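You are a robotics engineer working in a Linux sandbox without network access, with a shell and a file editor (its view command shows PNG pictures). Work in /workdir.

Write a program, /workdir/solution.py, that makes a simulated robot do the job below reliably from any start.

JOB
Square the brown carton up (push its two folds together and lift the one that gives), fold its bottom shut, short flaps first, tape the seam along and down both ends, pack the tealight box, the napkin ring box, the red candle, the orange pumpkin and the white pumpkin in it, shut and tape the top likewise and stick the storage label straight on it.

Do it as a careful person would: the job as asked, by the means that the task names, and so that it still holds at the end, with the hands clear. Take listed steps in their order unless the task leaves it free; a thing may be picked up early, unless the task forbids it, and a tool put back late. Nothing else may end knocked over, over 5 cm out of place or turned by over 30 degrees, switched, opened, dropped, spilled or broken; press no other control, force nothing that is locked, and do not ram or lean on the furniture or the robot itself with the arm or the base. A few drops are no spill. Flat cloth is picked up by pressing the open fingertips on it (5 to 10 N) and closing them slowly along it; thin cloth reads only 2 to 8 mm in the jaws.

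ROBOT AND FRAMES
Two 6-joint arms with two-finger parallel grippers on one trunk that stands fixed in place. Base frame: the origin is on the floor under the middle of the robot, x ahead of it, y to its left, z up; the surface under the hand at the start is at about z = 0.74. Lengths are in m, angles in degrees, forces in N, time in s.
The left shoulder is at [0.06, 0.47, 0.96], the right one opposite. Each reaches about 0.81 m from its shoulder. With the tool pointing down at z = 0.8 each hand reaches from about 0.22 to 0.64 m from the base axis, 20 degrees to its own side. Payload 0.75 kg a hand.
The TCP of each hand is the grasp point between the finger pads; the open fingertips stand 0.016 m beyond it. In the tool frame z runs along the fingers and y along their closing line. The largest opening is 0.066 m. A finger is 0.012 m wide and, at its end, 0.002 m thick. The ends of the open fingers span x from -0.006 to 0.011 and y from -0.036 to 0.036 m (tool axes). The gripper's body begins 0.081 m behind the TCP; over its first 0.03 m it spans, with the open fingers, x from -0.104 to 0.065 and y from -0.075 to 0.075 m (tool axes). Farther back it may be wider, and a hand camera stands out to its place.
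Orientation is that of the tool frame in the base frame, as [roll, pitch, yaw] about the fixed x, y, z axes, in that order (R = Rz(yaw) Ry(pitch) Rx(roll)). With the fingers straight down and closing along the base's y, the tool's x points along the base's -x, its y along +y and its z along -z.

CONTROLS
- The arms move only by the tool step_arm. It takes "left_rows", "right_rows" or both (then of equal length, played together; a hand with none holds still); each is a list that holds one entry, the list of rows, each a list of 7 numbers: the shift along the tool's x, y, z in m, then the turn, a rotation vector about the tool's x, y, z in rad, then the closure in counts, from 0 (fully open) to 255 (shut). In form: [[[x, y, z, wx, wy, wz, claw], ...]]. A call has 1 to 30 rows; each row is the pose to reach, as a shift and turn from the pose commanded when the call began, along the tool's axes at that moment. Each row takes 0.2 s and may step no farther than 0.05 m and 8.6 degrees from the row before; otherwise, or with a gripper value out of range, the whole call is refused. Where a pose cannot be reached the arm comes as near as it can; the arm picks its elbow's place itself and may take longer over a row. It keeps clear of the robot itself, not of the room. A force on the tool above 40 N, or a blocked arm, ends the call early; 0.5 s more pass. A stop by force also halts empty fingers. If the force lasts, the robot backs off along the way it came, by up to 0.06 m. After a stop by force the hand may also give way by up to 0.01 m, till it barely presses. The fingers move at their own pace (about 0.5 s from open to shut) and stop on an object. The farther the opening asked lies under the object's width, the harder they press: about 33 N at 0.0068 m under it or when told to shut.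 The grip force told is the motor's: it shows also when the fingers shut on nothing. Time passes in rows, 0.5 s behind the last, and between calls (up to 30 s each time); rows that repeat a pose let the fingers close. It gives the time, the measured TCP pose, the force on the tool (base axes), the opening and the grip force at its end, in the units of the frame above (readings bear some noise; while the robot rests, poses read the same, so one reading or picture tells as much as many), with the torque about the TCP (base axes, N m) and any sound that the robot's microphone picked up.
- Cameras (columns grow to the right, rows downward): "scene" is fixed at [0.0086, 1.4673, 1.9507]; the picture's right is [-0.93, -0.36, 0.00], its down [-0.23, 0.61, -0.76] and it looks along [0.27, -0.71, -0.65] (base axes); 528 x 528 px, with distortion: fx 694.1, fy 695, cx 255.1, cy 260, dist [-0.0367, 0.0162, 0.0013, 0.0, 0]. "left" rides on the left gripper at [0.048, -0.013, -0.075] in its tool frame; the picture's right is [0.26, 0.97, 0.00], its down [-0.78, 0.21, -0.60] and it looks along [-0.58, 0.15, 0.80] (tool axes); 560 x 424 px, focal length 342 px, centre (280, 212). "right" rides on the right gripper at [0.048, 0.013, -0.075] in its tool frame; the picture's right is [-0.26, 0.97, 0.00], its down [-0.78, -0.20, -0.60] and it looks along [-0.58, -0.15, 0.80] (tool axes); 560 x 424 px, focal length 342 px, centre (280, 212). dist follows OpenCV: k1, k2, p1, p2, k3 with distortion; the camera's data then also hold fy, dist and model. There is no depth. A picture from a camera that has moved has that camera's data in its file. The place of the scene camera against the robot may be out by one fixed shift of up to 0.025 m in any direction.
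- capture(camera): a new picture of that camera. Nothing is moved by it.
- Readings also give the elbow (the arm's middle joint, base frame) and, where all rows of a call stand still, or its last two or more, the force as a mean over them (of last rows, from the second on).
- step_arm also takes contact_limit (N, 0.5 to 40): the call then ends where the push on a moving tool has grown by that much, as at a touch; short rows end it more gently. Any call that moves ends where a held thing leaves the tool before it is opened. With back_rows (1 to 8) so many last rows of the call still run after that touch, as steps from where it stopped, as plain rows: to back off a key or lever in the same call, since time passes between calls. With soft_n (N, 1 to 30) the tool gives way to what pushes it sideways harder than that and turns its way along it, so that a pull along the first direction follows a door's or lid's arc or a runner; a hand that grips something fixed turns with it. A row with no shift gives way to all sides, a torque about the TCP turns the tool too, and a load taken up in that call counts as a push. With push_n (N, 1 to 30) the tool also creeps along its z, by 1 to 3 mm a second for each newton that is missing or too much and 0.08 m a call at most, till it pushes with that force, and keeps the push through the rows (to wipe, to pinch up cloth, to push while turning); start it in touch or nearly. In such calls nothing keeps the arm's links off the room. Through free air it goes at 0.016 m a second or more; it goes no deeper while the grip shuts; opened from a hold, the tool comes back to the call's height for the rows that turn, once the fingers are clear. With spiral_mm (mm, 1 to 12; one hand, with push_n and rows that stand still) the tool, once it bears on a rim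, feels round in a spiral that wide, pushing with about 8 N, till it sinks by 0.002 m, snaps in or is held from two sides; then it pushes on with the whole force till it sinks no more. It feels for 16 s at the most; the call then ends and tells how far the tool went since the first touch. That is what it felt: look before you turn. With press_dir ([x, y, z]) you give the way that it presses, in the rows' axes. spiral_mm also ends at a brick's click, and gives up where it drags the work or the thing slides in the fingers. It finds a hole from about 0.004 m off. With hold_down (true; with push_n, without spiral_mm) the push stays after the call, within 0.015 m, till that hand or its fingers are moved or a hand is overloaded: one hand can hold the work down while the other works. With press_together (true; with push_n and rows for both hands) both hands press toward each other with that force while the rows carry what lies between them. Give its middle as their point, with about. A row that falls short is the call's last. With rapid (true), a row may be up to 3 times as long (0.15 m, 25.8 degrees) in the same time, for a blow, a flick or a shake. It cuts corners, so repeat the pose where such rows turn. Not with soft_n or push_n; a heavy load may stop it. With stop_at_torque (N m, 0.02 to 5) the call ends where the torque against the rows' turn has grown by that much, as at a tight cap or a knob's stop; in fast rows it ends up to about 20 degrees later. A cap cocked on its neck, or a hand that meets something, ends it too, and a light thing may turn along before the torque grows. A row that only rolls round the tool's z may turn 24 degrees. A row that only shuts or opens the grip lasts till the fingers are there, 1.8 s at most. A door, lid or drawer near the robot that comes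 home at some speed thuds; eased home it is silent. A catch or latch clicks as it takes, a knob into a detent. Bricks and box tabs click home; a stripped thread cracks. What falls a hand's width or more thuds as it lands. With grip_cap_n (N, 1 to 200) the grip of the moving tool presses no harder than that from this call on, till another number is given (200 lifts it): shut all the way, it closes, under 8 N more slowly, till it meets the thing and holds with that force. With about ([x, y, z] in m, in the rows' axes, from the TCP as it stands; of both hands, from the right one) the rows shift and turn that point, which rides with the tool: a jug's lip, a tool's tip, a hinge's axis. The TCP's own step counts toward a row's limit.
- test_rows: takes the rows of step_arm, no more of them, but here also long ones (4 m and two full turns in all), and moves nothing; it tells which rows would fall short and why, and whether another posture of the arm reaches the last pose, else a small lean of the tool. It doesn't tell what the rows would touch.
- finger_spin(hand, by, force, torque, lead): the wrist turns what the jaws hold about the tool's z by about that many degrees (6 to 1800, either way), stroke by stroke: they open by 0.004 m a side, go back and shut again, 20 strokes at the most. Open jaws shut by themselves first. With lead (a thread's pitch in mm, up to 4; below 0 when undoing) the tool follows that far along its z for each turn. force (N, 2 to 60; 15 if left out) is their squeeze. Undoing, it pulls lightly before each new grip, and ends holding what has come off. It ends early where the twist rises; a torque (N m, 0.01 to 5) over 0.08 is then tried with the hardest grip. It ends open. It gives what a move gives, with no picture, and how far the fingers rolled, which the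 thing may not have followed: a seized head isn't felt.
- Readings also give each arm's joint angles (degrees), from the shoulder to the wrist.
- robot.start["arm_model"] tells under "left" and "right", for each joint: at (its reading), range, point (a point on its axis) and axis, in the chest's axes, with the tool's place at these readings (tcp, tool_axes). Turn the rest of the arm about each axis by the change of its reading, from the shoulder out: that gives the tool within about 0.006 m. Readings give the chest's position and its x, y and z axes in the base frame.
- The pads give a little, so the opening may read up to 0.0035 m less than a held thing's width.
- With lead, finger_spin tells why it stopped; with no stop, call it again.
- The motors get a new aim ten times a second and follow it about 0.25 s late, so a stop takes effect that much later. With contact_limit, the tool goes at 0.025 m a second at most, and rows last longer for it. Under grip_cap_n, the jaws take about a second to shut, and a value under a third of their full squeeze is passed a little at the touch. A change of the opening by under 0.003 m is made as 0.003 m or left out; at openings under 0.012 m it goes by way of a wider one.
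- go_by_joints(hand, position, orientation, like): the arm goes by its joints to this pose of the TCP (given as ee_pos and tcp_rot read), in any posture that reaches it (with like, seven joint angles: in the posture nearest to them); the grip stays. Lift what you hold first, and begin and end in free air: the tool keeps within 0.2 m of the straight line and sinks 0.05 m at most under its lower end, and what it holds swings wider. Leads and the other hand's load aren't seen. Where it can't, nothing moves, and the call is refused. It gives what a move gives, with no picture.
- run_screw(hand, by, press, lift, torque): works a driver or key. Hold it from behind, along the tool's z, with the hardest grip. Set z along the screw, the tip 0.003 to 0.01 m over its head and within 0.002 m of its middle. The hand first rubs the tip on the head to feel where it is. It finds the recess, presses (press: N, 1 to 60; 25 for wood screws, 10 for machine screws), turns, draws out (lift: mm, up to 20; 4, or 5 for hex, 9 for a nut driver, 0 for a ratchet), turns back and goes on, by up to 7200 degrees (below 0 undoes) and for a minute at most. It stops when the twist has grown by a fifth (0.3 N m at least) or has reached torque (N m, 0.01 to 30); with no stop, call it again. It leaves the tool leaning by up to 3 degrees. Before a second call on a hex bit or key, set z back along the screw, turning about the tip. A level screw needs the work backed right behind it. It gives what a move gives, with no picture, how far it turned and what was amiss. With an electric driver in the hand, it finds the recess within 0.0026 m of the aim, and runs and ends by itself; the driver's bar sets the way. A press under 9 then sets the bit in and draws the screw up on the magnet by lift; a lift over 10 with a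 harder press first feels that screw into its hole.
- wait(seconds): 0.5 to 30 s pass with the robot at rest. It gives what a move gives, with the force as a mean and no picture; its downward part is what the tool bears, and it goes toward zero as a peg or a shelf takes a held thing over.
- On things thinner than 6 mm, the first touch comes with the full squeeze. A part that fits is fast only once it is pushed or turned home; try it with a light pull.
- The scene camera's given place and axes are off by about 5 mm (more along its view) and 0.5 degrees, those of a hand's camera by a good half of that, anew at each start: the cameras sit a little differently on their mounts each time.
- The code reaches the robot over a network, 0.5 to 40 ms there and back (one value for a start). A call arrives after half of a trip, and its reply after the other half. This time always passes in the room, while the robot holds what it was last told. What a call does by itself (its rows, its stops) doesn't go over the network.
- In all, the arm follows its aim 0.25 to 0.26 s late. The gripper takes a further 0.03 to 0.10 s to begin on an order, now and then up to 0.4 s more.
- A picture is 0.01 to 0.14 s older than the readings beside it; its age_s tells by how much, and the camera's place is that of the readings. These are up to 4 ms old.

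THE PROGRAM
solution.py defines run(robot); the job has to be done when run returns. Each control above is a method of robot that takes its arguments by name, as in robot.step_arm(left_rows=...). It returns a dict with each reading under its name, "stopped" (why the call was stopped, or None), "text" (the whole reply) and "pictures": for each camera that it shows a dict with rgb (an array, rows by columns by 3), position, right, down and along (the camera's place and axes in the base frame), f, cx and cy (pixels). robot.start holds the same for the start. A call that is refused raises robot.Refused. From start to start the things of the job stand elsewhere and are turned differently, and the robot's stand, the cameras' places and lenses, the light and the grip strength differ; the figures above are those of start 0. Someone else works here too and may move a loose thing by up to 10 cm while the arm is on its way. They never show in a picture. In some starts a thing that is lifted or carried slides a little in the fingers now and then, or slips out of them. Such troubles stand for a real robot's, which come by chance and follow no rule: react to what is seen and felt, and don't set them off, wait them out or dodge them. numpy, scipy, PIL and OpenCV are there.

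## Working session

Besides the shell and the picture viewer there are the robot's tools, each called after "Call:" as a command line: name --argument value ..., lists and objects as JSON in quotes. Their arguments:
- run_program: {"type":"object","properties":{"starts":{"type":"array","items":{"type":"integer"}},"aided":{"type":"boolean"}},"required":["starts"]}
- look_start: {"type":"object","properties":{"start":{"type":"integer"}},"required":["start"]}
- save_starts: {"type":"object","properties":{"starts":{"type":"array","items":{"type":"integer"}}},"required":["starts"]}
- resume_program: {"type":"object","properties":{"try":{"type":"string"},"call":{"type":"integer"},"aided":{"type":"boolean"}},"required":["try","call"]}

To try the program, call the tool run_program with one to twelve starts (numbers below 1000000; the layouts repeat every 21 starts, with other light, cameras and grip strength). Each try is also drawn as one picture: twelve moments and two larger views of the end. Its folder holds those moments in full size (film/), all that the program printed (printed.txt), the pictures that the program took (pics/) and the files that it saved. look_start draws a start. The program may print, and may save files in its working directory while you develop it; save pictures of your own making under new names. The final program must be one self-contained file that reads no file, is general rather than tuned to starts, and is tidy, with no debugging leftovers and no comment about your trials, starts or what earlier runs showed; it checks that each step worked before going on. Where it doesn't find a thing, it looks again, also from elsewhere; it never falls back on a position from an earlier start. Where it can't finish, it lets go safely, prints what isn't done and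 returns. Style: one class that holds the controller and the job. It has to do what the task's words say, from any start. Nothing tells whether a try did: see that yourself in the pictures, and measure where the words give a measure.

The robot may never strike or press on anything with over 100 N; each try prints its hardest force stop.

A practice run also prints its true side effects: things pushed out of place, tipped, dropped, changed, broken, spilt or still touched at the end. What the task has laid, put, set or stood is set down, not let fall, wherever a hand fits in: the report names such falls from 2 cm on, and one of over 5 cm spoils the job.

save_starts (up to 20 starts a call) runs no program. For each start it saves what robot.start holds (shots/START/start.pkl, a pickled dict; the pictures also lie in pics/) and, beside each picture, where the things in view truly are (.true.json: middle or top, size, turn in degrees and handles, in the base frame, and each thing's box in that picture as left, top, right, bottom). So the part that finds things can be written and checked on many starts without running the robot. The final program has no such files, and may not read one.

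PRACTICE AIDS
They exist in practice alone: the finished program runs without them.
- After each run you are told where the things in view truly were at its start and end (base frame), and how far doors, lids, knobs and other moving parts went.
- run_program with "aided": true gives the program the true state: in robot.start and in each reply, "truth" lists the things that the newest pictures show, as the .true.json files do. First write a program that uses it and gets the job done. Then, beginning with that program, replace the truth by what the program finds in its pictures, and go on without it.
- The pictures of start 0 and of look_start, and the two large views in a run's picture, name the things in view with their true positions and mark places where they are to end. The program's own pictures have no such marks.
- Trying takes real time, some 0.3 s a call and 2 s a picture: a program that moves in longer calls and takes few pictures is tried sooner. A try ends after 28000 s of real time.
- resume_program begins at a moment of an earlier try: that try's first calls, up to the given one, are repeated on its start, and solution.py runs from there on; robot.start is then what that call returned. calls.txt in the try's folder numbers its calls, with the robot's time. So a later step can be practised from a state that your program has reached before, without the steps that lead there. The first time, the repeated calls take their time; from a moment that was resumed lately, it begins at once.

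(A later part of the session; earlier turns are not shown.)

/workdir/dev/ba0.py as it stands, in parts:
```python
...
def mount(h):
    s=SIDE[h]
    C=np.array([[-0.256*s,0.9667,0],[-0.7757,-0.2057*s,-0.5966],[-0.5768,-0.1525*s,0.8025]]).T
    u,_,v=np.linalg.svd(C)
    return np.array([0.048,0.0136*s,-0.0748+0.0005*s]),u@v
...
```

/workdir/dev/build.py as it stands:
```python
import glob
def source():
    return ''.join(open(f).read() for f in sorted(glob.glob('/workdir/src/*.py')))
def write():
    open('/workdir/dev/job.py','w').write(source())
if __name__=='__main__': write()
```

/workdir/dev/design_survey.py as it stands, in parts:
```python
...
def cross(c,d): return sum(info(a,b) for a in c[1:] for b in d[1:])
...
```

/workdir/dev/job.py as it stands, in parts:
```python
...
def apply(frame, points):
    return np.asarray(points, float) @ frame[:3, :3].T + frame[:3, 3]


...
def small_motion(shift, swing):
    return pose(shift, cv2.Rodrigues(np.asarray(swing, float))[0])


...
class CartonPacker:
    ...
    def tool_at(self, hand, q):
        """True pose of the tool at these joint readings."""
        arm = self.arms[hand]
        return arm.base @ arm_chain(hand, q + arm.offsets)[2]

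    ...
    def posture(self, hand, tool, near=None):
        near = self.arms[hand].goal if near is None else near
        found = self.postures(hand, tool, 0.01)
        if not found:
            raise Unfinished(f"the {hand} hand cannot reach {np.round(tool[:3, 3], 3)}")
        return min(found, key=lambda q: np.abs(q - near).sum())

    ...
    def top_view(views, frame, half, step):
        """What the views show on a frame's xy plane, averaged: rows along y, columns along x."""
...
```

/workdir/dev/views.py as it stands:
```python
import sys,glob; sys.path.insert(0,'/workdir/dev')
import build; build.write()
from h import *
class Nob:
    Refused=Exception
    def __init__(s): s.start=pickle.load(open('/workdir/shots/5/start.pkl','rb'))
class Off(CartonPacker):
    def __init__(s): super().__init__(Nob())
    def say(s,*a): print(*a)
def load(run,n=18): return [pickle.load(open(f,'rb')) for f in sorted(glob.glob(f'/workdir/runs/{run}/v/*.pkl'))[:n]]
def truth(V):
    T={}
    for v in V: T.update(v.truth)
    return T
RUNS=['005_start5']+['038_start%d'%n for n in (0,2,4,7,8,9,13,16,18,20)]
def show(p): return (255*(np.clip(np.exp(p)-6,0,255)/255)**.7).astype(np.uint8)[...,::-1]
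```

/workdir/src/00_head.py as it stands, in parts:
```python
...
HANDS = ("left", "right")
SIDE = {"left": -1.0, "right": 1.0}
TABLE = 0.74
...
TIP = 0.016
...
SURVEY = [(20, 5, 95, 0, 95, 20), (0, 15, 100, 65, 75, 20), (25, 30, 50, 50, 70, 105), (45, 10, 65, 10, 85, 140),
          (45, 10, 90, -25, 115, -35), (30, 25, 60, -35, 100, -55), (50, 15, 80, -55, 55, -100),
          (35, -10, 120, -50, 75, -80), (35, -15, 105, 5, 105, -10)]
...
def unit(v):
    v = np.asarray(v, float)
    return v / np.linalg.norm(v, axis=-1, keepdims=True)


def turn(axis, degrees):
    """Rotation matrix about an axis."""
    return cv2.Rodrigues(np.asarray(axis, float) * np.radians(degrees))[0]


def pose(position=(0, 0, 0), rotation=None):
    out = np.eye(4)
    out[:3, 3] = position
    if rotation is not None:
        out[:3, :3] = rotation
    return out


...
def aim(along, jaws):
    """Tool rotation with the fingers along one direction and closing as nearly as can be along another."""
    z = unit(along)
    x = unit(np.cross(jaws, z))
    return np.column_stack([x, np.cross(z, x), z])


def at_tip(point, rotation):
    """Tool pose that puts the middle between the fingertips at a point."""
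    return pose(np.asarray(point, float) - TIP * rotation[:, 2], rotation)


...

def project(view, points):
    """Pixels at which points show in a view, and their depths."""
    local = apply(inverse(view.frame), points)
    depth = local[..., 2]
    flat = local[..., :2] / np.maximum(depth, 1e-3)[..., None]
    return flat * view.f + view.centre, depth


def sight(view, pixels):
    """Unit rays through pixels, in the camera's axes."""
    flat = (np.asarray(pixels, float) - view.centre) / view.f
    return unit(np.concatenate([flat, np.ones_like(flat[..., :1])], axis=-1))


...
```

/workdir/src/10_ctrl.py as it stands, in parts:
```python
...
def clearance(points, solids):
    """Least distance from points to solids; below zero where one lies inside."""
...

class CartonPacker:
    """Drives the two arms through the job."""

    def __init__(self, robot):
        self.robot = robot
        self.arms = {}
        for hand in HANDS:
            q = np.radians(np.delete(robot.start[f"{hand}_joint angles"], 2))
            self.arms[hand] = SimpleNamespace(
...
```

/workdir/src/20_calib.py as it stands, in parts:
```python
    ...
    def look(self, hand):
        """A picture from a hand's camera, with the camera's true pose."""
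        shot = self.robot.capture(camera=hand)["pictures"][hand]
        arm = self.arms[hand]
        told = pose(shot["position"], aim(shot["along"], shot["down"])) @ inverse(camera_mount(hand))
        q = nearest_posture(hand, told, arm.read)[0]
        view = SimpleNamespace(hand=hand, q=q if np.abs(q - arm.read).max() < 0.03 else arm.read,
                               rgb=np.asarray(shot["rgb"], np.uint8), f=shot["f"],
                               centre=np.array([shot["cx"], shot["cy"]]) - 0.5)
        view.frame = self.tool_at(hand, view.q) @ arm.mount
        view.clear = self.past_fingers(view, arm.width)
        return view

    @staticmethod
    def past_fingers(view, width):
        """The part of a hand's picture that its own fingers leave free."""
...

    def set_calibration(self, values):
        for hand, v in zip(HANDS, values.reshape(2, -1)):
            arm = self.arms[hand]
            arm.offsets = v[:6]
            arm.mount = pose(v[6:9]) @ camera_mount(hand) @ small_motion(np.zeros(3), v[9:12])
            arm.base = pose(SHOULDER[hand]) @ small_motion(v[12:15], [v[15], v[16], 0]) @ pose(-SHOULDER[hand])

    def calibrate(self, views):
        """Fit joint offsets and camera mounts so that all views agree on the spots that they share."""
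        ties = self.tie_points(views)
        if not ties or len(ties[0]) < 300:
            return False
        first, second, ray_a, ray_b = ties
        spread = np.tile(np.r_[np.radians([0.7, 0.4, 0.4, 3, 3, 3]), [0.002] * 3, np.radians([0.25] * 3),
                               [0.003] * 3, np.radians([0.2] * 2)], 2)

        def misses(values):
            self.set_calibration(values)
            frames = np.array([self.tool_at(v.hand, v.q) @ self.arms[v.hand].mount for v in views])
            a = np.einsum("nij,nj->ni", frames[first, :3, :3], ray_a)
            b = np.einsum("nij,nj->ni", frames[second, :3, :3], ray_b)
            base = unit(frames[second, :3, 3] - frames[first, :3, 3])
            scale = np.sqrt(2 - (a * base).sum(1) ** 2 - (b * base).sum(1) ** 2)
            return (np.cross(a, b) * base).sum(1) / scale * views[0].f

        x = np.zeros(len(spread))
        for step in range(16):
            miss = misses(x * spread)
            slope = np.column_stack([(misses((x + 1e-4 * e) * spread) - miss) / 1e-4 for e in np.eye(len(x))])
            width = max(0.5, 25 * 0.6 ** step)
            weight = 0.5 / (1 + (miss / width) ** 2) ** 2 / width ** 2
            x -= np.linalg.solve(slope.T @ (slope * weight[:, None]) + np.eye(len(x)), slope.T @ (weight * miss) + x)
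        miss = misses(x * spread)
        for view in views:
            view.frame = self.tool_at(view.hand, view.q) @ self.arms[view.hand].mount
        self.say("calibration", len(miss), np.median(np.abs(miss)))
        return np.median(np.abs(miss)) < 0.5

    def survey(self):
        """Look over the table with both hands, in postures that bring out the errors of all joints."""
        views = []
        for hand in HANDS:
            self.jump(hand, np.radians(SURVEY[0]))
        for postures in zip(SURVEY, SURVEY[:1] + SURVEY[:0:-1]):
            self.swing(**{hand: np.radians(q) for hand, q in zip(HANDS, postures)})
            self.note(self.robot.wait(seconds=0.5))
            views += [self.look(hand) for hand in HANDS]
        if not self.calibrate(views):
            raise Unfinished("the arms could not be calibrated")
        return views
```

View /tmp/a.png

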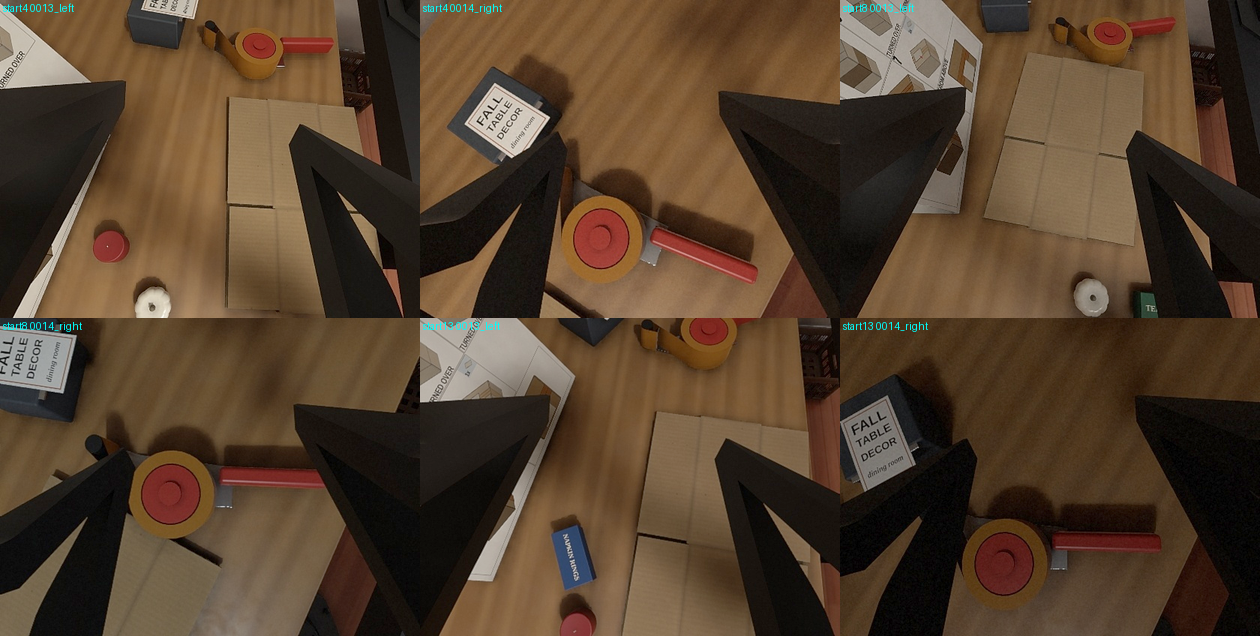

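```bash
cd /workdir; python3 - <<'E'
s=open('src/20_calib.py').read()
a=s.index('    @staticmethod\n    def tie_points'); b=s.index('    def set_calibration')
s=s[:a]+'''    def spots(self, view):
        """Rays to the distinct spots of a view and their looks, both as pictured and as if seen from above."""
        sift = cv2.SIFT_create(700, contrastThreshold=0.01, enable_precise_upscale=True)
        above, places = self.top_view([view], pose([0.55, 0.0, TABLE + 0.03]), (0.4, 0.65), 0.001)
        rays, looks = [], []
        for picture, clear in ((np.log(view.rgb + 6.0), view.clear), (above, above[..., 0] > 1)):
            grey = np.clip(130 + 70 * (picture.mean(-1) - picture[clear].mean()), 0, 255).astype(np.uint8)
            keys, marks = sift.detectAndCompute(grey, cv2.erode(clear.astype(np.uint8), np.ones((13, 13))))
            if keys:
                pixels = np.array([key.pt for key in keys])
                if picture is above:
                    pixels = project(view, places[0, 0] + 0.001 * pixels @ [X, Y])[0]
                rays.append(sight(view, pixels))
                looks.append(np.sqrt(marks / marks.sum(1, keepdims=True)))
        return np.vstack(rays), np.vstack(looks)

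    @staticmethod
    def tie_points(views, spots, slack):
        """Pairs of rays to the same spot from two views: (first view, second view, first ray, second ray)."""
        ties = []
        for i, j in itertools.combinations(range(len(views)), 2):
            base = views[j].frame[:3, 3] - views[i].frame[:3, 3]
            a, b = spots[i][0] @ views[i].frame[:3, :3].T, spots[j][0] @ views[j].frame[:3, :3].T
            cosine = a @ b.T
            depth = ((a @ base)[:, None] - cosine * (b @ base)) / (1.000001 - cosine ** 2)
            height = views[i].frame[2, 3] + depth * a[:, 2:] - TABLE
            possible = (np.abs(np.cross(unit(base), a) @ b.T) < slack) & (np.abs(height - 0.11) < 0.13 + slack)
            unlike = np.where(possible, np.sqrt(np.maximum(2 - 2 * spots[i][1] @ spots[j][1].T, 0)), 1)
            best = unlike.argmin(1)
            rival = np.where(b[best] @ b.T < 0.9999, unlike, 1).min(1)
            sure = (unlike.min(1) < np.minimum(0.75 * rival, 0.33)) & (unlike.argmin(0)[best] == np.arange(len(best)))
            ties += [(i, j, spots[i][0][k], spots[j][0][best[k]]) for k in np.flatnonzero(sure)]
        return [np.array(column) for column in zip(*ties)]

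'''+s[b:]
a=s.index('    def calibrate'); b=s.index('    def survey')
s=s[:a]+'''    def calibrate(self, views):
        """Fit joint offsets and camera mounts so that all views agree on the spots that they share."""
        spots = [self.spots(view) for view in views]
        spread = np.tile(np.r_[np.radians([0.7, 0.4, 0.4, 3, 3, 3]), [0.002] * 3, np.radians([0.25] * 3),
                               [0.003] * 3, np.radians([0.2] * 2)], 2)

        def frames_at(x):
            self.set_calibration(x * spread)
            for view in views:
                view.frame = self.tool_at(view.hand, view.q) @ self.arms[view.hand].mount
            return np.array([view.frame for view in views])

        def misses(x):
            frames = frames_at(x)
            a = np.einsum("nij,nj->ni", frames[first, :3, :3], ray_a)
            b = np.einsum("nij,nj->ni", frames[second, :3, :3], ray_b)
            base = unit(frames[second, :3, 3] - frames[first, :3, 3])
            scale = np.sqrt(2 - (a * base).sum(1) ** 2 - (b * base).sum(1) ** 2)
            return (np.cross(a, b) * base).sum(1) / scale * views[0].f

        x = np.zeros(len(spread))
        for slack, widths in ((0.17, np.geomspace(30, 1, 14)), (0.015, np.geomspace(2, 0.6, 6))):
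            frames_at(x)
            first, second, ray_a, ray_b = self.tie_points(views, spots, slack)
            for width in widths:
                x, self.cov = robust_step(misses, x, width)
        miss = misses(x)
        self.say("calibration", len(miss), (np.abs(miss) < 1).sum(), np.median(np.abs(miss))); self.cal = x, spread
        return (np.abs(miss) < 1).mean() > 0.5

'''+s[b:]
open('src/20_calib.py','w').write(s)
s=open('src/00_head.py').read()
s=s.replace('def project(view','''def robust_step(misses, x, width):
    """One step of a fit of values x, each expected within about one of zero, that discounts misses beyond a width."""
    miss = misses(x)
    slope = np.column_stack([(misses(x + 1e-3 * e) - miss) / 1e-3 for e in np.eye(len(x))])
    weight = 0.5 / (1 + (miss / width) ** 2) ** 2 / width ** 2
    doubt = np.linalg.inv(slope.T @ (slope * weight[:, None]) + np.eye(len(x)))
    return x - doubt @ (slope.T @ (weight * miss) + x), doubt


def project(view''')
open('src/00_head.py','w').write(s)
E
cat > /tmp/t.py <<'E'
import sys; sys.path.insert(0,'/workdir/dev')
from views import *
os.makedirs('/workdir/dev/cal',exist_ok=True)
W={'left':at_tip([.38,0,.9],turn(X,-40)@aim(-Z,X)),'right':at_tip([.38,0,.9],turn(X,40)@aim(-Z,-X))}
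for run in RUNS:
    V=load(run); J=Off(); t=time.time(); J.calibrate(V); x,sp=J.cal
    q={h:J.posture(h,W[h],np.radians(SURVEY[0])) for h in HANDS}
    def f(x):
        J.set_calibration(x*sp); a,b=[J.tool_at(h,q[h])[:3,3] for h in HANDS]; return np.r_[a-b,J.arms['left'].mount[:3,3],J.arms['right'].mount[:3,3]]
    G=np.column_stack([(f(x+1e-3*e)-f(x))/1e-3 for e in np.eye(len(x))]); f0=f(x)
    out=[]
    for h in HANDS:
        g=np.max([cv2.GaussianBlur(v.rgb[...,0].astype(np.float32)-v.rgb[...,2],(0,0),1) for v in V if v.hand==h],0)
        if h=='left': g=g[:,::-1]
        m=g<0.45*np.median(g[:,200:350])
        for (r0,r1,c0,c1),d,s in (((140,260,100,220),(1,-1),-1),((80,200,350,460),(-1,-1),1)):
            r,c=np.nonzero(m[r0:r1,c0:c1]); k=np.argsort(c*d[0]+r*d[1])[-6:]; o=np.array([c[k].mean()+c0,r[k].mean()+r0])
            if h=='left': o[0]=559-o[0]
            v=[v for v in V if v.hand==h][0]; p=project(SimpleNamespace(frame=J.arms[h].mount,f=v.f,centre=v.centre),[.008,.033*s*SIDE[h],TIP])[0]
            out+=list((o-p)*[SIDE[h],1])
    print(run,'%.0fs'%(time.time()-t),'sd',(np.sqrt(np.diag(G@J.cov@G.T))*1e3).round(1),'tips',np.round(out).astype(int))
    pickle.dump((J.arms,V),open(f'/workdir/dev/cal/{run[4:]}.pkl','wb'))
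E
python3 /tmp/t.py
```

```text
calibration 1745 1350 0.2371280539113581
005_start5 16s sd [0.5 1.1 1.1 0.4 0.4 0.4 0.4 0.5 0.5] tips [-1  1  1 -1  0  5  3  1]
calibration 2121 1637 0.24003399005653406
038_start0 12s sd [0.6 1.  1.  0.3 0.4 0.4 0.4 0.4 0.4] tips [ 0  0  3 -2 -1  2  2 -1]
calibration 1570 1219 0.25086756928213105
038_start2 14s sd [0.6 1.1 1.2 0.5 0.6 0.4 0.5 0.5 0.6] tips [ 4  0  7 -3  3  3  6  1]
calibration 1142 817 0.34629103803386346
038_start4 12s sd [0.9 1.5 1.1 0.4 0.5 0.5 0.5 0.6 0.5] tips [ 0 -1  3 -2  4  4  5  2]
calibration 1460 1108 0.2588919520031967
038_start7 14s sd [0.6 1.1 1.1 0.4 0.5 0.4 0.4 0.5 0.5] tips [ 2  0  4 -4 -2  0  3 -2]
calibration 1137 859 0.32718295172252654
038_start8 14s sd [0.9 1.4 1.2 0.7 0.7 0.6 0.6 0.5 0.6] tips [2 3 5 0 0 4 4 0]
calibration 1703 1343 0.2346741509038699
038_start9 13s sd [0.6 1.1 1.1 0.6 0.5 0.4 0.5 0.5 0.5] tips [ 0  2  4  0 -2  3  2  1]
calibration 1944 1506 0.242787179314835
038_start13 12s sd [0.7 1.2 1.1 0.3 0.4 0.4 0.5 0.6 0.5] tips [ 1  1  5 -1  1  3  4  1]
calibration 2110 1677 0.1877832588643845
038_start16 12s sd [0.6 1.  1.1 0.5 0.6 0.6 0.5 0.5 0.4] tips [ 0  2  1  0 -3  3  4  0]
calibration 1643 1253 0.23890748700392872
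038_start18 13s sd [0.6 1.4 1.  0.4 0.5 0.4 0.4 0.4 0.5] tips [-1  0  3 -3 -4  1  2 -2]
calibration 1348 1026 0.29165253681956954
038_start20 12s sd [0.7 1.4 1.1 0.4 0.6 0.5 0.4 0.5 0.4] tips [ 0  2  4 -2  4  3  6  0]
```

```bash
cd /workdir
cat >> dev/views.py <<'E'
def cal(run):
    J=Off(); J.arms,V=pickle.load(open(f'/workdir/dev/cal/{run[4:]}.pkl','rb')); return J,V,truth(V)
E
cat > /tmp/t.py <<'E'
import sys; sys.path.insert(0,'/workdir/dev')
from views import *
S={}; tiles=[]
for run in RUNS:
    J,V,T=cal(run)
    p,pts=J.top_view(V,pose([0.52,0,0.74],turn(Z,-90)@turn(X,180)),(0.66,0.42),0.004); tiles.append(show(p))
    for h in HANDS:
        vs=[v for v in V if v.hand==h]
        p,pts=J.top_view(vs,pose([0.5,0,0.74]),(0.2,0.5),0.004); ref=np.median(p[p[...,0]>1],0); S.setdefault('ref',[]).append(ref)
        g=T['red tape gun']; G=pose(g['handles'][0],turn(Z,g['yaw']))
        L=pose(T['storage label']['centre'],turn(Z,T['storage label']['yaw']))
        P={k:pose([*T[k]['centre'][:2],.772],turn(Z,T[k]['yaw'])) for k in ('tealight box','napkin ring box','red candle','orange pumpkin','white pumpkin')}
        P.update(hub=G@pose([.137,.027,.024]),roll=G@pose([.137,.072,.02]),label=L@pose([0,-.03,0]),feeder=L@pose([0,.075,-.01]),card=pose(T['back wall']['centre']),floor=pose([.15,0,.74]))
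        for k,F in P.items():
            p,_=J.top_view(vs,F,(.003,.003) if k=='roll' else (.012,.012),.001); m=p[...,0]>1
            if m.mean()>.9: S.setdefault(k,[]).append(np.median(p[m],0)-ref)
for k,v in S.items():
    v=np.array(v); c=np.c_[v[:,0]-v[:,1],v[:,2]-v[:,1],v[:,1]]; print(k,len(v),np.median(c,0).round(2),c.min(0).round(2),c.max(0).round(2))
tiles.append(tiles[0]*0)
cv2.imwrite('/tmp/a.png',np.vstack([np.hstack(tiles[i:i+4]) for i in (0,4,8)]))
print(T['red tape gun'],T['label feeder'])
E
python3 /tmp/t.py
```

```text
ref 22 [ 0.33 -0.44  4.42] [ 0.18 -0.58  3.94] [ 0.42 -0.32  4.49]
tealight box 20 [-0.87  0.08 -0.04] [-1.06  0.04 -0.51] [-0.37  0.22  0.23]
napkin ring box 18 [-0.61  0.82 -0.11] [-0.69  0.69 -0.41] [-0.45  0.91  0.15]
red candle 21 [ 0.72  0.38 -0.69] [ 0.37  0.27 -1.49] [ 0.98  0.45 -0.23]
orange pumpkin 22 [ 0.27 -0.29  0.25] [ 0.11 -0.58 -0.66] [0.49 0.16 0.56]
white pumpkin 20 [-0.27  0.34  0.8 ] [-0.36  0.24  0.24] [-0.16  0.45  1.13]
roll 21 [ 0.16 -0.59 -0.13] [ 0.12 -0.7  -0.38] [ 0.22 -0.41  0.02]
card 21 [-0.06  0.05  0.08] [-0.12 -0.05 -0.28] [0.   0.11 0.19]
floor 22 [-0.03  0.26 -1.68] [-0.11  0.12 -1.85] [ 0.04  0.38 -1.42]
hub 19 [ 0.98  0.22 -0.91] [ 0.79  0.15 -1.07] [ 1.02  0.32 -0.67]
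label 15 [-0.27  0.37  0.69] [-0.34  0.29  0.32] [-0.19  0.48  0.81]
feeder 15 [-0.3   0.43 -0.6 ] [-0.35  0.31 -0.85] [-0.22  0.55  0.62]
{'name': 'red tape gun', 'centre': [0.429, -0.306, 0.769], 'size': [0.307, 0.125, 0.058], 'yaw': 10.0, 'tilt': 0, 'foot_top_z': [0.74, 0.798], 'handles': [[0.34, -0.339, 0.769]]} {'name': 'label feeder', 'centre': [0.701, -0.29, 0.777], 'size': [0.12, 0.118, 0.075], 'yaw': -90.0, 'tilt': 0, 'foot_top_z': [0.74, 0.815]}
```

View /tmp/a.png

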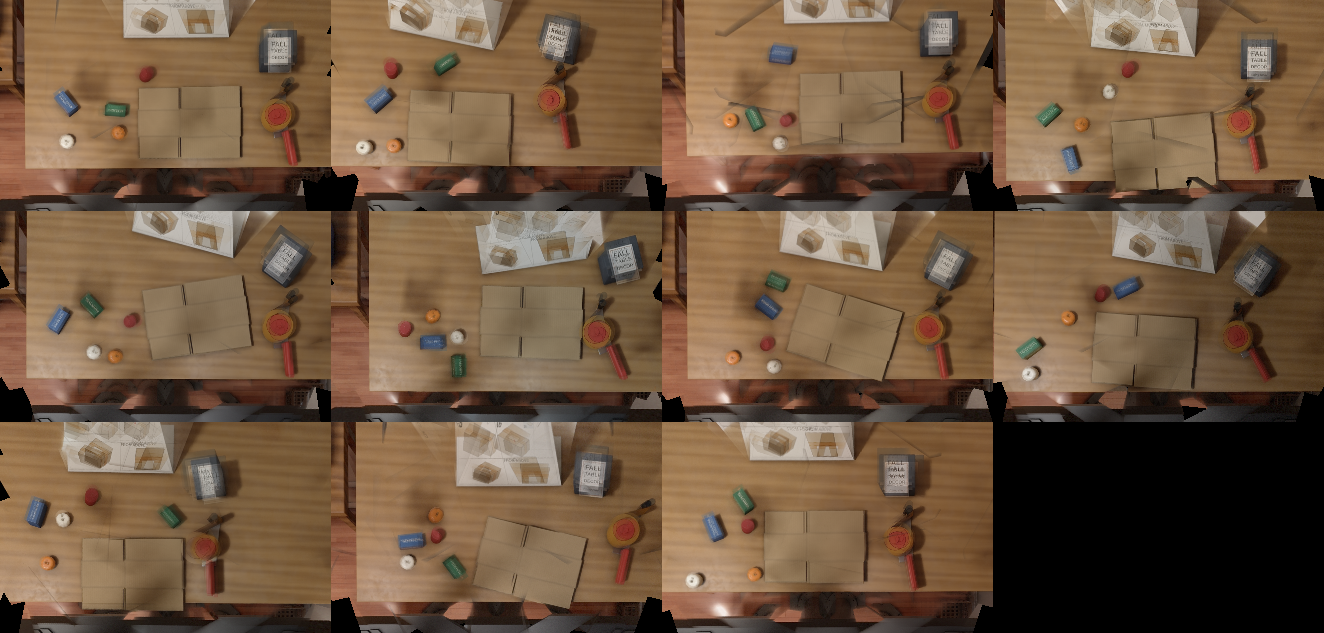

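```bash
cd /workdir
cat > src/30_see.py <<'E'

    # ---------------------------------------------------------------- finding things

    @staticmethod
    def top_view(views, frame, half, step, layer=None):
        """What the views show on a frame's xy plane, averaged: rows along y, columns along x.

        It is their log colour, or else a layer, such as how much each pixel is of a kind of colour.
        """
        xs, ys = np.meshgrid(np.arange(-half[0], half[0] + step / 2, step), np.arange(-half[1], half[1] + step / 2, step))
        points = apply(frame, np.stack([xs, ys, np.zeros_like(xs)], -1))
        total, weights = 0, 1e-9
        for view in views:
            pixels, depth = project(view, points)
            pixels = np.clip(pixels, -9, 2000).astype(np.float32)
            inside = np.minimum(cv2.distanceTransform(np.pad(view.clear, 1).astype(np.uint8), cv2.DIST_L2, 3), 30)
            rays = points - view.frame[:3, 3]
            sharpness = np.abs(rays @ frame[:3, 2]) / np.linalg.norm(rays, axis=-1) ** 2
            weight = (cv2.remap(inside[1:-1, 1:-1], pixels, None, cv2.INTER_LINEAR) * (depth > 0) * sharpness ** 4)[..., None]
            values = (layer(view) if layer else np.log(view.rgb + 6.0)).astype(np.float32)
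            total = total + weight * np.atleast_3d(cv2.remap(values, pixels, None, cv2.INTER_LINEAR, borderMode=cv2.BORDER_REPLICATE))
            weights = weights + weight
        return (total / weights).astype(np.float32), points

    def balance_colours(self, views):
        """Note how each camera renders the table, against which all colours are judged."""
        for hand, arm in self.arms.items():
            above = self.top_view([view for view in views if view.hand == hand], pose([0.5, 0, TABLE]), (0.2, 0.5), 0.004)[0]
            arm.wood = np.median(above[above[..., 0] > 1], axis=0)

    def tint(self, view, *colours):
        """How surely each pixel has one of these colours."""
        if view.tints is None:
            red, green, blue = np.moveaxis(np.log(cv2.GaussianBlur(view.rgb + 6.0, (0, 0), 0.7)) - self.arms[view.hand].wood, -1, 0)
            fits = {}
            for name, samples in COLOURS.items():
                distance = [(red - green - r) ** 2 + (blue - green - b) ** 2 + (green - np.clip(green, dark, light)) ** 2
                            for r, b, dark, light in samples]
                fits[name] = np.exp(-np.min(distance, axis=0) / 0.015) + 1e-30
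            total = sum(fits.values())
            view.tints = {name: (fit / total).astype(np.float32) for name, fit in fits.items()}
        return sum(view.tints[colour] for colour in colours)

    def spot(self, name, views, near=None, within=0.13):
        """Roughly where a thing lies: where the view from above best matches its coloured parts."""
        parts = SHAPES[name]
        level = TABLE + REST_HEIGHT[name]
        frame, half = (pose([0.52, 0, level]), (0.4, 0.68)) if near is None else (pose([*near[:2, 3], level]), (within + 0.2,) * 2)
        step, size = 0.003, int(max(np.abs(points).max() for _, points in parts) / 0.003) + 16
        layers = {}
        for colours in {colours for colours, _ in parts}:
            layers[colours], places = self.top_view(views, frame, half, step, lambda view: self.tint(view, *colours))
        allowed = places[..., 0] > self.table_edge - 0.03
        if near is not None:
            allowed &= np.linalg.norm(places - frame[:3, 3], axis=-1) < within
        best = (-np.inf, None)
        for yaw in [0] if name in ROUND else range(-90, 90, 5):
            score = 0
            for colours, layer in layers.items():
                shape = np.zeros((2 * size + 1,) * 2, np.float32)
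                for points in [points for wanted, points in parts if wanted == colours]:
                    outline = (points @ turn(Z, -yaw))[:, :2] / step + size
                    cv2.fillConvexPoly(shape, cv2.convexHull(np.round(outline).astype(np.int32)), 1)
                rim = cv2.dilate(shape, np.ones((17, 17))) - cv2.dilate(shape, np.ones((3, 3)))
                score = score + cv2.filter2D(layer, -1, shape / shape.sum() - rim / rim.sum())
            score = np.where(allowed, score, -1)
            if score.max() > best[0]:
                best = (score.max(), pose(places[np.unravel_index(score.argmax(), score.shape)], turn(Z, yaw)))
        return best[1]

    def fit_shape(self, name, views, frame, spread=(0.01, 0.01, 0.002, 0, 0, 0.2)):
        """Shift and turn a thing's frame till its outlines cover its colours; also tell the share that they cover."""
        spread = np.array(spread) * ([1, 1, 1, 0, 0, 0] if name in ROUND else 1)
        free = np.diag(spread)[spread > 0]

        def covered(layers, x):
            placed = frame @ small_motion(*np.split(x @ free, 2))
            return sum(enclosed(sums, project(view, apply(placed, points))[0]) * weight for view, points, sums, weight in layers)

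        evidence, seen = [], []
        for view in views:
            for colours, points in SHAPES[name]:
                depth = project(view, apply(frame, points))[1]
                if depth.min() > 0.04:
                    tint = cv2.morphologyEx(self.tint(view, *colours), cv2.MORPH_CLOSE, np.ones((int(1.6 / depth.mean()) | 1,) * 2))
                    evidence.append((view, points, np.cumsum((2 * tint - 1) * view.clear, axis=1), depth.mean()))
                    seen.append((view, points, np.cumsum(view.clear, axis=1, dtype=float), depth.mean()))
        start = np.zeros(len(free))
        area = covered(seen, start)
        if area < 100:
            return frame, 0.0
        x = optimize.minimize(lambda x: 0.002 * x @ x - covered(evidence, x) / area, start, method="Nelder-Mead",
                              options={"initial_simplex": np.vstack([start, 0.5 * np.eye(len(free))]),
                                       "xatol": 0.01, "fatol": 0.001}).x
        return frame @ small_motion(*np.split(x @ free, 2)), 0.5 + 0.5 * covered(evidence, x) / max(covered(seen, x), 100)

    def find_table_edge(self, views):
        """The x at which the table begins."""
        wood, places = self.top_view(views, pose([0.28, 0, TABLE]), (0.14, 0.55), 0.003, lambda view: self.tint(view, "wood"))
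        share = wood[..., 0].mean(0)
        return places[0, np.cumsum(share - 0.55).argmin(), 0]

    def spot_flat_carton(self, views):
        """Roughly the frame of the flat carton's lower long wall, by its outline and the slots between its flaps."""
        picture, places = self.top_view(views, pose([0.45, 0.0, TABLE + 0.012]), (0.38, 0.56), 0.002)
        picture = cv2.GaussianBlur(picture, (0, 0), 0.8)
        slopes = np.stack([cv2.Sobel(picture, -1, 1, 0), cv2.Sobel(picture, -1, 0, 1)], -1)
        xs, ys = np.meshgrid(*[np.arange(-0.29, 0.291, 0.002)] * 2)
        best = (-np.inf, None)
        for yaw in range(-40, 41):
            axes = turn(Z, yaw)[:2, :2]
            x, y = np.moveaxis(np.stack([xs, ys], -1) @ axes, -1, 0)
            x, y = np.abs(x), y - 0.085
            ends = (np.abs(x - 0.14) < 0.004) & (np.abs(y + 0.085) < 0.205)
            folds = (x < 0.14) & ((np.abs(np.abs(y + 0.085) - 0.205) < 0.004) | (np.abs(y + 0.05) < 0.006) & (x > 0.055))
            score = sum(cv2.filter2D(np.tanh(np.linalg.norm(slopes @ axis, axis=-1) / 0.4), -1, lines.astype(float))
                        for axis, lines in zip(axes.T, (ends, folds)))
            if score.max() > best[0]:
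                place = places[np.unravel_index(score.argmax(), score.shape)]
                best = (score.max(), pose([*place[:2], TABLE], turn(Z, yaw)) @ pose([0, 0.085, 0]))
        return best[1]
E
python3 - <<'E'
s=open('/workdir/src/10_ctrl.py').read()
s=s.replace('''class CartonPacker:''','''def corners(low, high):
    return np.array(list(itertools.product(*zip(low, high))))


def lathe(profile, middle=(0, 0)):
    """Points on a round body, given by radii and heights."""
    return np.array([(middle[0] + radius * np.cos(a), middle[1] + radius * np.sin(a), height)
                     for radius, height in profile for a in np.arange(24) * np.pi / 12])


def enclosed(sums, pixels):
    """Sum of a picture within the convex outline of some pixels, from its running sums along the rows."""
    outline = cv2.convexHull(pixels.astype(np.float32))[:, 0].astype(float)
    outline = np.vstack([outline, outline[:1]])
    way = np.r_[0, np.cumsum(np.abs(np.diff(outline[:, 1])))]
    stops = np.union1d(way, np.linspace(0, way[-1], 200))
    columns, rows = np.interp(stops, way, outline[:, 0]), np.clip(np.interp(stops, way, outline[:, 1]), 0, len(sums) - 1)
    middles = [(rows[1:] + rows[:-1]) / 2, (columns[1:] + columns[:-1] - 1) / 2]
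    return ndimage.map_coordinates(sums, middles, order=1, mode="nearest") @ np.diff(rows)


# Colours against the table's, in logs: red over green, blue over green, and green from darkest to lightest.
COLOURS = {"wood": [(0.0, 0.0, -1.2, 0.5), (-0.08, 0.08, -1.2, 0.5), (0.08, -0.08, -1.2, 0.1)],
           "other": [(0.27, 0.25, -1.0, 0.3), (-0.3, 0.45, -3.0, -0.4), (-0.03, 0.26, -3.0, -1.3)],
           "green": [(-0.87, 0.08, -0.6, 0.4), (-0.6, 0.18, -1.5, 0.6)],
           "blue": [(-0.61, 0.82, -0.6, 0.4), (-0.47, 0.66, -1.5, 0.6)],
           "red": [(0.95, 0.25, -1.2, 0.0), (0.55, 0.38, -2.0, 0.0)],
           "orange": [(0.38, -0.4, -0.8, 0.7), (0.16, -0.5, -1.0, 0.7), (0.3, -0.12, -1.2, 0.7)],
           "white": [(-0.27, 0.36, 0.0, 2.0), (-0.2, 0.25, 0.1, 2.0)]}

# The loose things, each as convex parts with their colours, and how high its frame lies above the table.
GUN, LABEL = "tape gun", "label"
PUMPKIN = lathe([(0.012, -0.018), (0.022, -0.011), (0.027, 0.0), (0.022, 0.011), (0.012, 0.018)])
SHAPES = {"tealight box": [(("green",), corners((-0.041, -0.021, -0.018), (0.041, 0.021, 0.018)))],
          "napkin ring box": [(("blue",), corners((-0.045, -0.0225, -0.02), (0.045, 0.0225, 0.02)))],
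          "red candle": [(("red",), lathe([(0.024, -0.018), (0.024, 0.018)]))],
          "orange pumpkin": [(("orange",), PUMPKIN)],
          "white pumpkin": [(("white",), PUMPKIN)],
          LABEL: [(("white",), corners((-0.057, -0.038, 0), (0.057, 0.038, 0)))],
          GUN: [(("red",), corners((-0.047, -0.0105, -0.014), (0.081, 0.0105, 0.014))),
                (("red",), lathe([(0.037, 0.024)], (0.137, 0.027))),
                (("red", "orange"), lathe([(0.0535, -0.024), (0.0535, 0.024)], (0.137, 0.027)))]}
REST_HEIGHT = {"tealight box": 0.018, "napkin ring box": 0.02, "red candle": 0.018, "orange pumpkin": 0.018,
               "white pumpkin": 0.018, LABEL: 0.075, GUN: 0.029}
ROUND = ("red candle", "orange pumpkin", "white pumpkin")


class CartonPacker:''')
open('/workdir/src/10_ctrl.py','w').write(s)
s=open('/workdir/src/20_calib.py').read()
s=s.replace('f=shot["f"],','f=shot["f"], tints=None,')
open('/workdir/src/20_calib.py','w').write(s)
s=open('/workdir/dev/views.py').read()
s=s.replace("; return J,V,truth(V)","\n    for v in V: v.tints=None\n    J.balance_colours(V); return J,V,truth(V)")
s+='''
def yaw(F): return np.degrees(np.arctan2(F[1,0],F[0,0]))
def true_frame(T,k):
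    if k==GUN: g=T['red tape gun']; return pose(g['handles'][0],turn(Z,g['yaw']))
    if k==LABEL: g=T['storage label']; return pose(g['centre'],turn(Z,g['yaw']+90))
    if k=='flat': g=T['brown carton']; return pose([*g['centre'][:2],TABLE],turn(Z,g['yaw']+90))
    return pose([*T[k]['centre'][:2],TABLE+REST_HEIGHT[k]],turn(Z,T[k]['yaw']))
'''
open('/workdir/dev/views.py','w').write(s)
E
cat > /tmp/t.py <<'E'
import sys; sys.path.insert(0,'/workdir/dev')
from views import *
for run in RUNS:
    J,V,T=cal(run); t=time.time(); J.table_edge=J.find_table_edge(V)
    E={'flat':(J.spot_flat_carton(V),0)}
    for k in SHAPES: E[k]=J.fit_shape(k,V,J.spot(k,V))
    d={k:(F[:3,3]-true_frame(T,k)[:3,3])*1e3 for k,(F,q) in E.items()}; m=np.median(list(d.values()),0)*[1,1,0]
    print(run[4:],'%.0fs e%.3f'%(time.time()-t,J.table_edge),m[:2].round(),*['%s %d,%d,%d%s q%d|'%(k[:2],*(d[k]-m).round(),'' if k in ROUND else ' y%.0f'%((yaw(F)-yaw(true_frame(T,k))+90)%180-90),100*q) for k,(F,q) in E.items()])
E
python3 /tmp/t.py
```

```text
start5 12s e0.269 [-1.  5.] fl 3,-1,0 y0 q0| te -1,0,-1 y0 q88| na 1,1,0 y-1 q78| re 1,0,-1 q93| or -1,-1,0 q90| wh -3,1,6 q95| la 1,1,0 y0 q98| ta -3,-2,0 y0 q95|
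start0 10s e0.275 [ 8. -3.] fl -2,0,0 y0 q0| te 0,1,1 y2 q87| na 0,3,-1 y-0 q89| re 1,1,2 q93| or -120,-579,-5 q45| wh 409,-473,4 q97| la 1,0,2 y-1 q98| ta -7,-2,1 y0 q97|
start2 10s e0.326 [4. 7.] fl 2,1,0 y1 q0| te -3,-1,-1 y1 q76| na 1,4,-1 y1 q73| re -1,-1,1 q81| or -5,0,3 q89| wh -3,0,6 q90| la 6,5,2 y1 q99| ta 1,-3,1 y1 q96|
start4 11s e0.215 [-1.  0.] fl 2,0,0 y1 q0| te 1,1,1 y-0 q88| na -1,-1,2 y1 q80| re 0,0,4 q91| or 0,-1,3 q92| wh -1,1,7 q95| la 2,1,2 y0 q99| ta -5,-3,0 y-0 q92|
start7 11s e0.269 [ 0. -3.] fl 0,1,0 y0 q0| te 2,0,0 y-1 q80| na 2,0,0 y1 q75| re 0,-1,1 q88| or 2,-3,-1 q87| wh -1,2,7 q94| la -4,0,0 y-0 q95| ta -10,0,0 y-0 q95|
start8 10s e0.218 [-0.  0.] fl 0,1,0 y0 q0| te 0,0,0 y-1 q84| na 0,0,0 y0 q79| re 2,-1,1 q90| or 2,-1,0 q98| wh -1,1,6 q86| la -3,0,3 y-0 q98| ta -8,-2,3 y0 q97|
start9 10s e0.266 [-1.  1.] fl 1,0,0 y0 q0| te 0,0,0 y-1 q81| na 1,0,1 y-1 q83| re 0,-1,2 q80| or 0,-1,1 q66| wh -1,1,9 q95| la -2,1,3 y-0 q99| ta -7,-1,1 y-0 q95|
start13 10s e0.218 [-2.  3.] fl 1,0,0 y0 q0| te 2,3,-3 y-5 q71| na 0,0,-1 y1 q89| re 0,0,1 q94| or 0,-2,2 q95| wh 419,-706,5 q98| la 0,1,3 y1 q99| ta -4,-4,2 y1 q97|
start16 11s e0.215 [-1. -5.] fl 1,0,0 y0 q0| te -1,0,1 y-0 q87| na 4,2,-2 y0 q90| re 1,-1,2 q94| or 4,-3,-2 q69| wh -1,2,5 q91| la -4,0,1 y-0 q99| ta -9,-1,-1 y-0 q84|
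start18 10s e0.221 [3. 0.] fl 0,1,0 y1 q0| te -1,-1,1 y-1 q82| na 0,0,0 y-0 q73| re 0,0,4 q90| or 0,-1,1 q98| wh -2,2,8 q92| la 1,-1,3 y1 q94| ta -8,0,1 y0 q92|
start20 11s e0.260 [-6. -1.] fl 0,1,0 y0 q0| te 0,2,2 y1 q78| na 0,1,1 y1 q77| re 0,-1,2 q93| or 0,-3,0 q84| wh 494,-598,0 q98| la -2,2,3 y0 q97| ta -7,-1,2 y0 q94|
```

```bash
cd /workdir; cat >> dev/views.py <<'E'
PAL=dict(wood=(90,120,150),other=(40,40,40),green=(0,200,0),blue=(255,80,0),red=(0,0,255),orange=(0,170,255),white=(255,255,255))
def crop(J,v,k,F,n=220):
    P=[project(v,apply(F,p))[0] for _,p in SHAPES[k]]; A=np.vstack(P); c=(A.max(0)+A.min(0))/2; s=n/(1.35*np.ptp(A,axis=0).max())
    M=np.array([[s,0,n/2-s*c[0]],[0,s,n/2-s*c[1]]]); out=[]
    for im in (show(np.log(v.rgb+6.)),(sum(J.tint(v,c)[...,None]*p for c,p in PAL.items())*v.clear[...,None]).astype(np.uint8)):
        im=cv2.warpAffine(np.ascontiguousarray(im),M,(n,n),flags=cv2.INTER_CUBIC)
        for p in P: cv2.polylines(im,[cv2.convexHull(((p@M[:,:2].T+M[:,2])*16).astype(np.int32))],True,(255,255,0),1,cv2.LINE_AA,4)
        out.append(im)
    return np.vstack(out)
E
cat > /tmp/t.py <<'E'
import sys; sys.path.insert(0,'/workdir/dev')
from views import *
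rows=[]
for run in (RUNS[2],RUNS[6]):
    J,V,T=cal(run); J.table_edge=.2; r=[]
    for k in SHAPES:
        if k==LABEL: continue
        F,q=J.fit_shape(k,V,true_frame(T,k))
        def sc(v):
            p,d=project(v,apply(F,np.vstack([p for _,p in SHAPES[k]]))); p=p.round().astype(int)
            ok=(p>=0).all(1)&(p<[560,424]).all(1)&(d>0); return v.clear[p[ok,1],p[ok,0]].sum()/len(p)-d.mean()
        r.append(crop(J,max(V,key=sc),k,F))
    rows.append(np.hstack(r))
cv2.imwrite('/tmp/a.png',np.vstack(rows))
E
python3 /tmp/t.py
```

```text
(no output)
```

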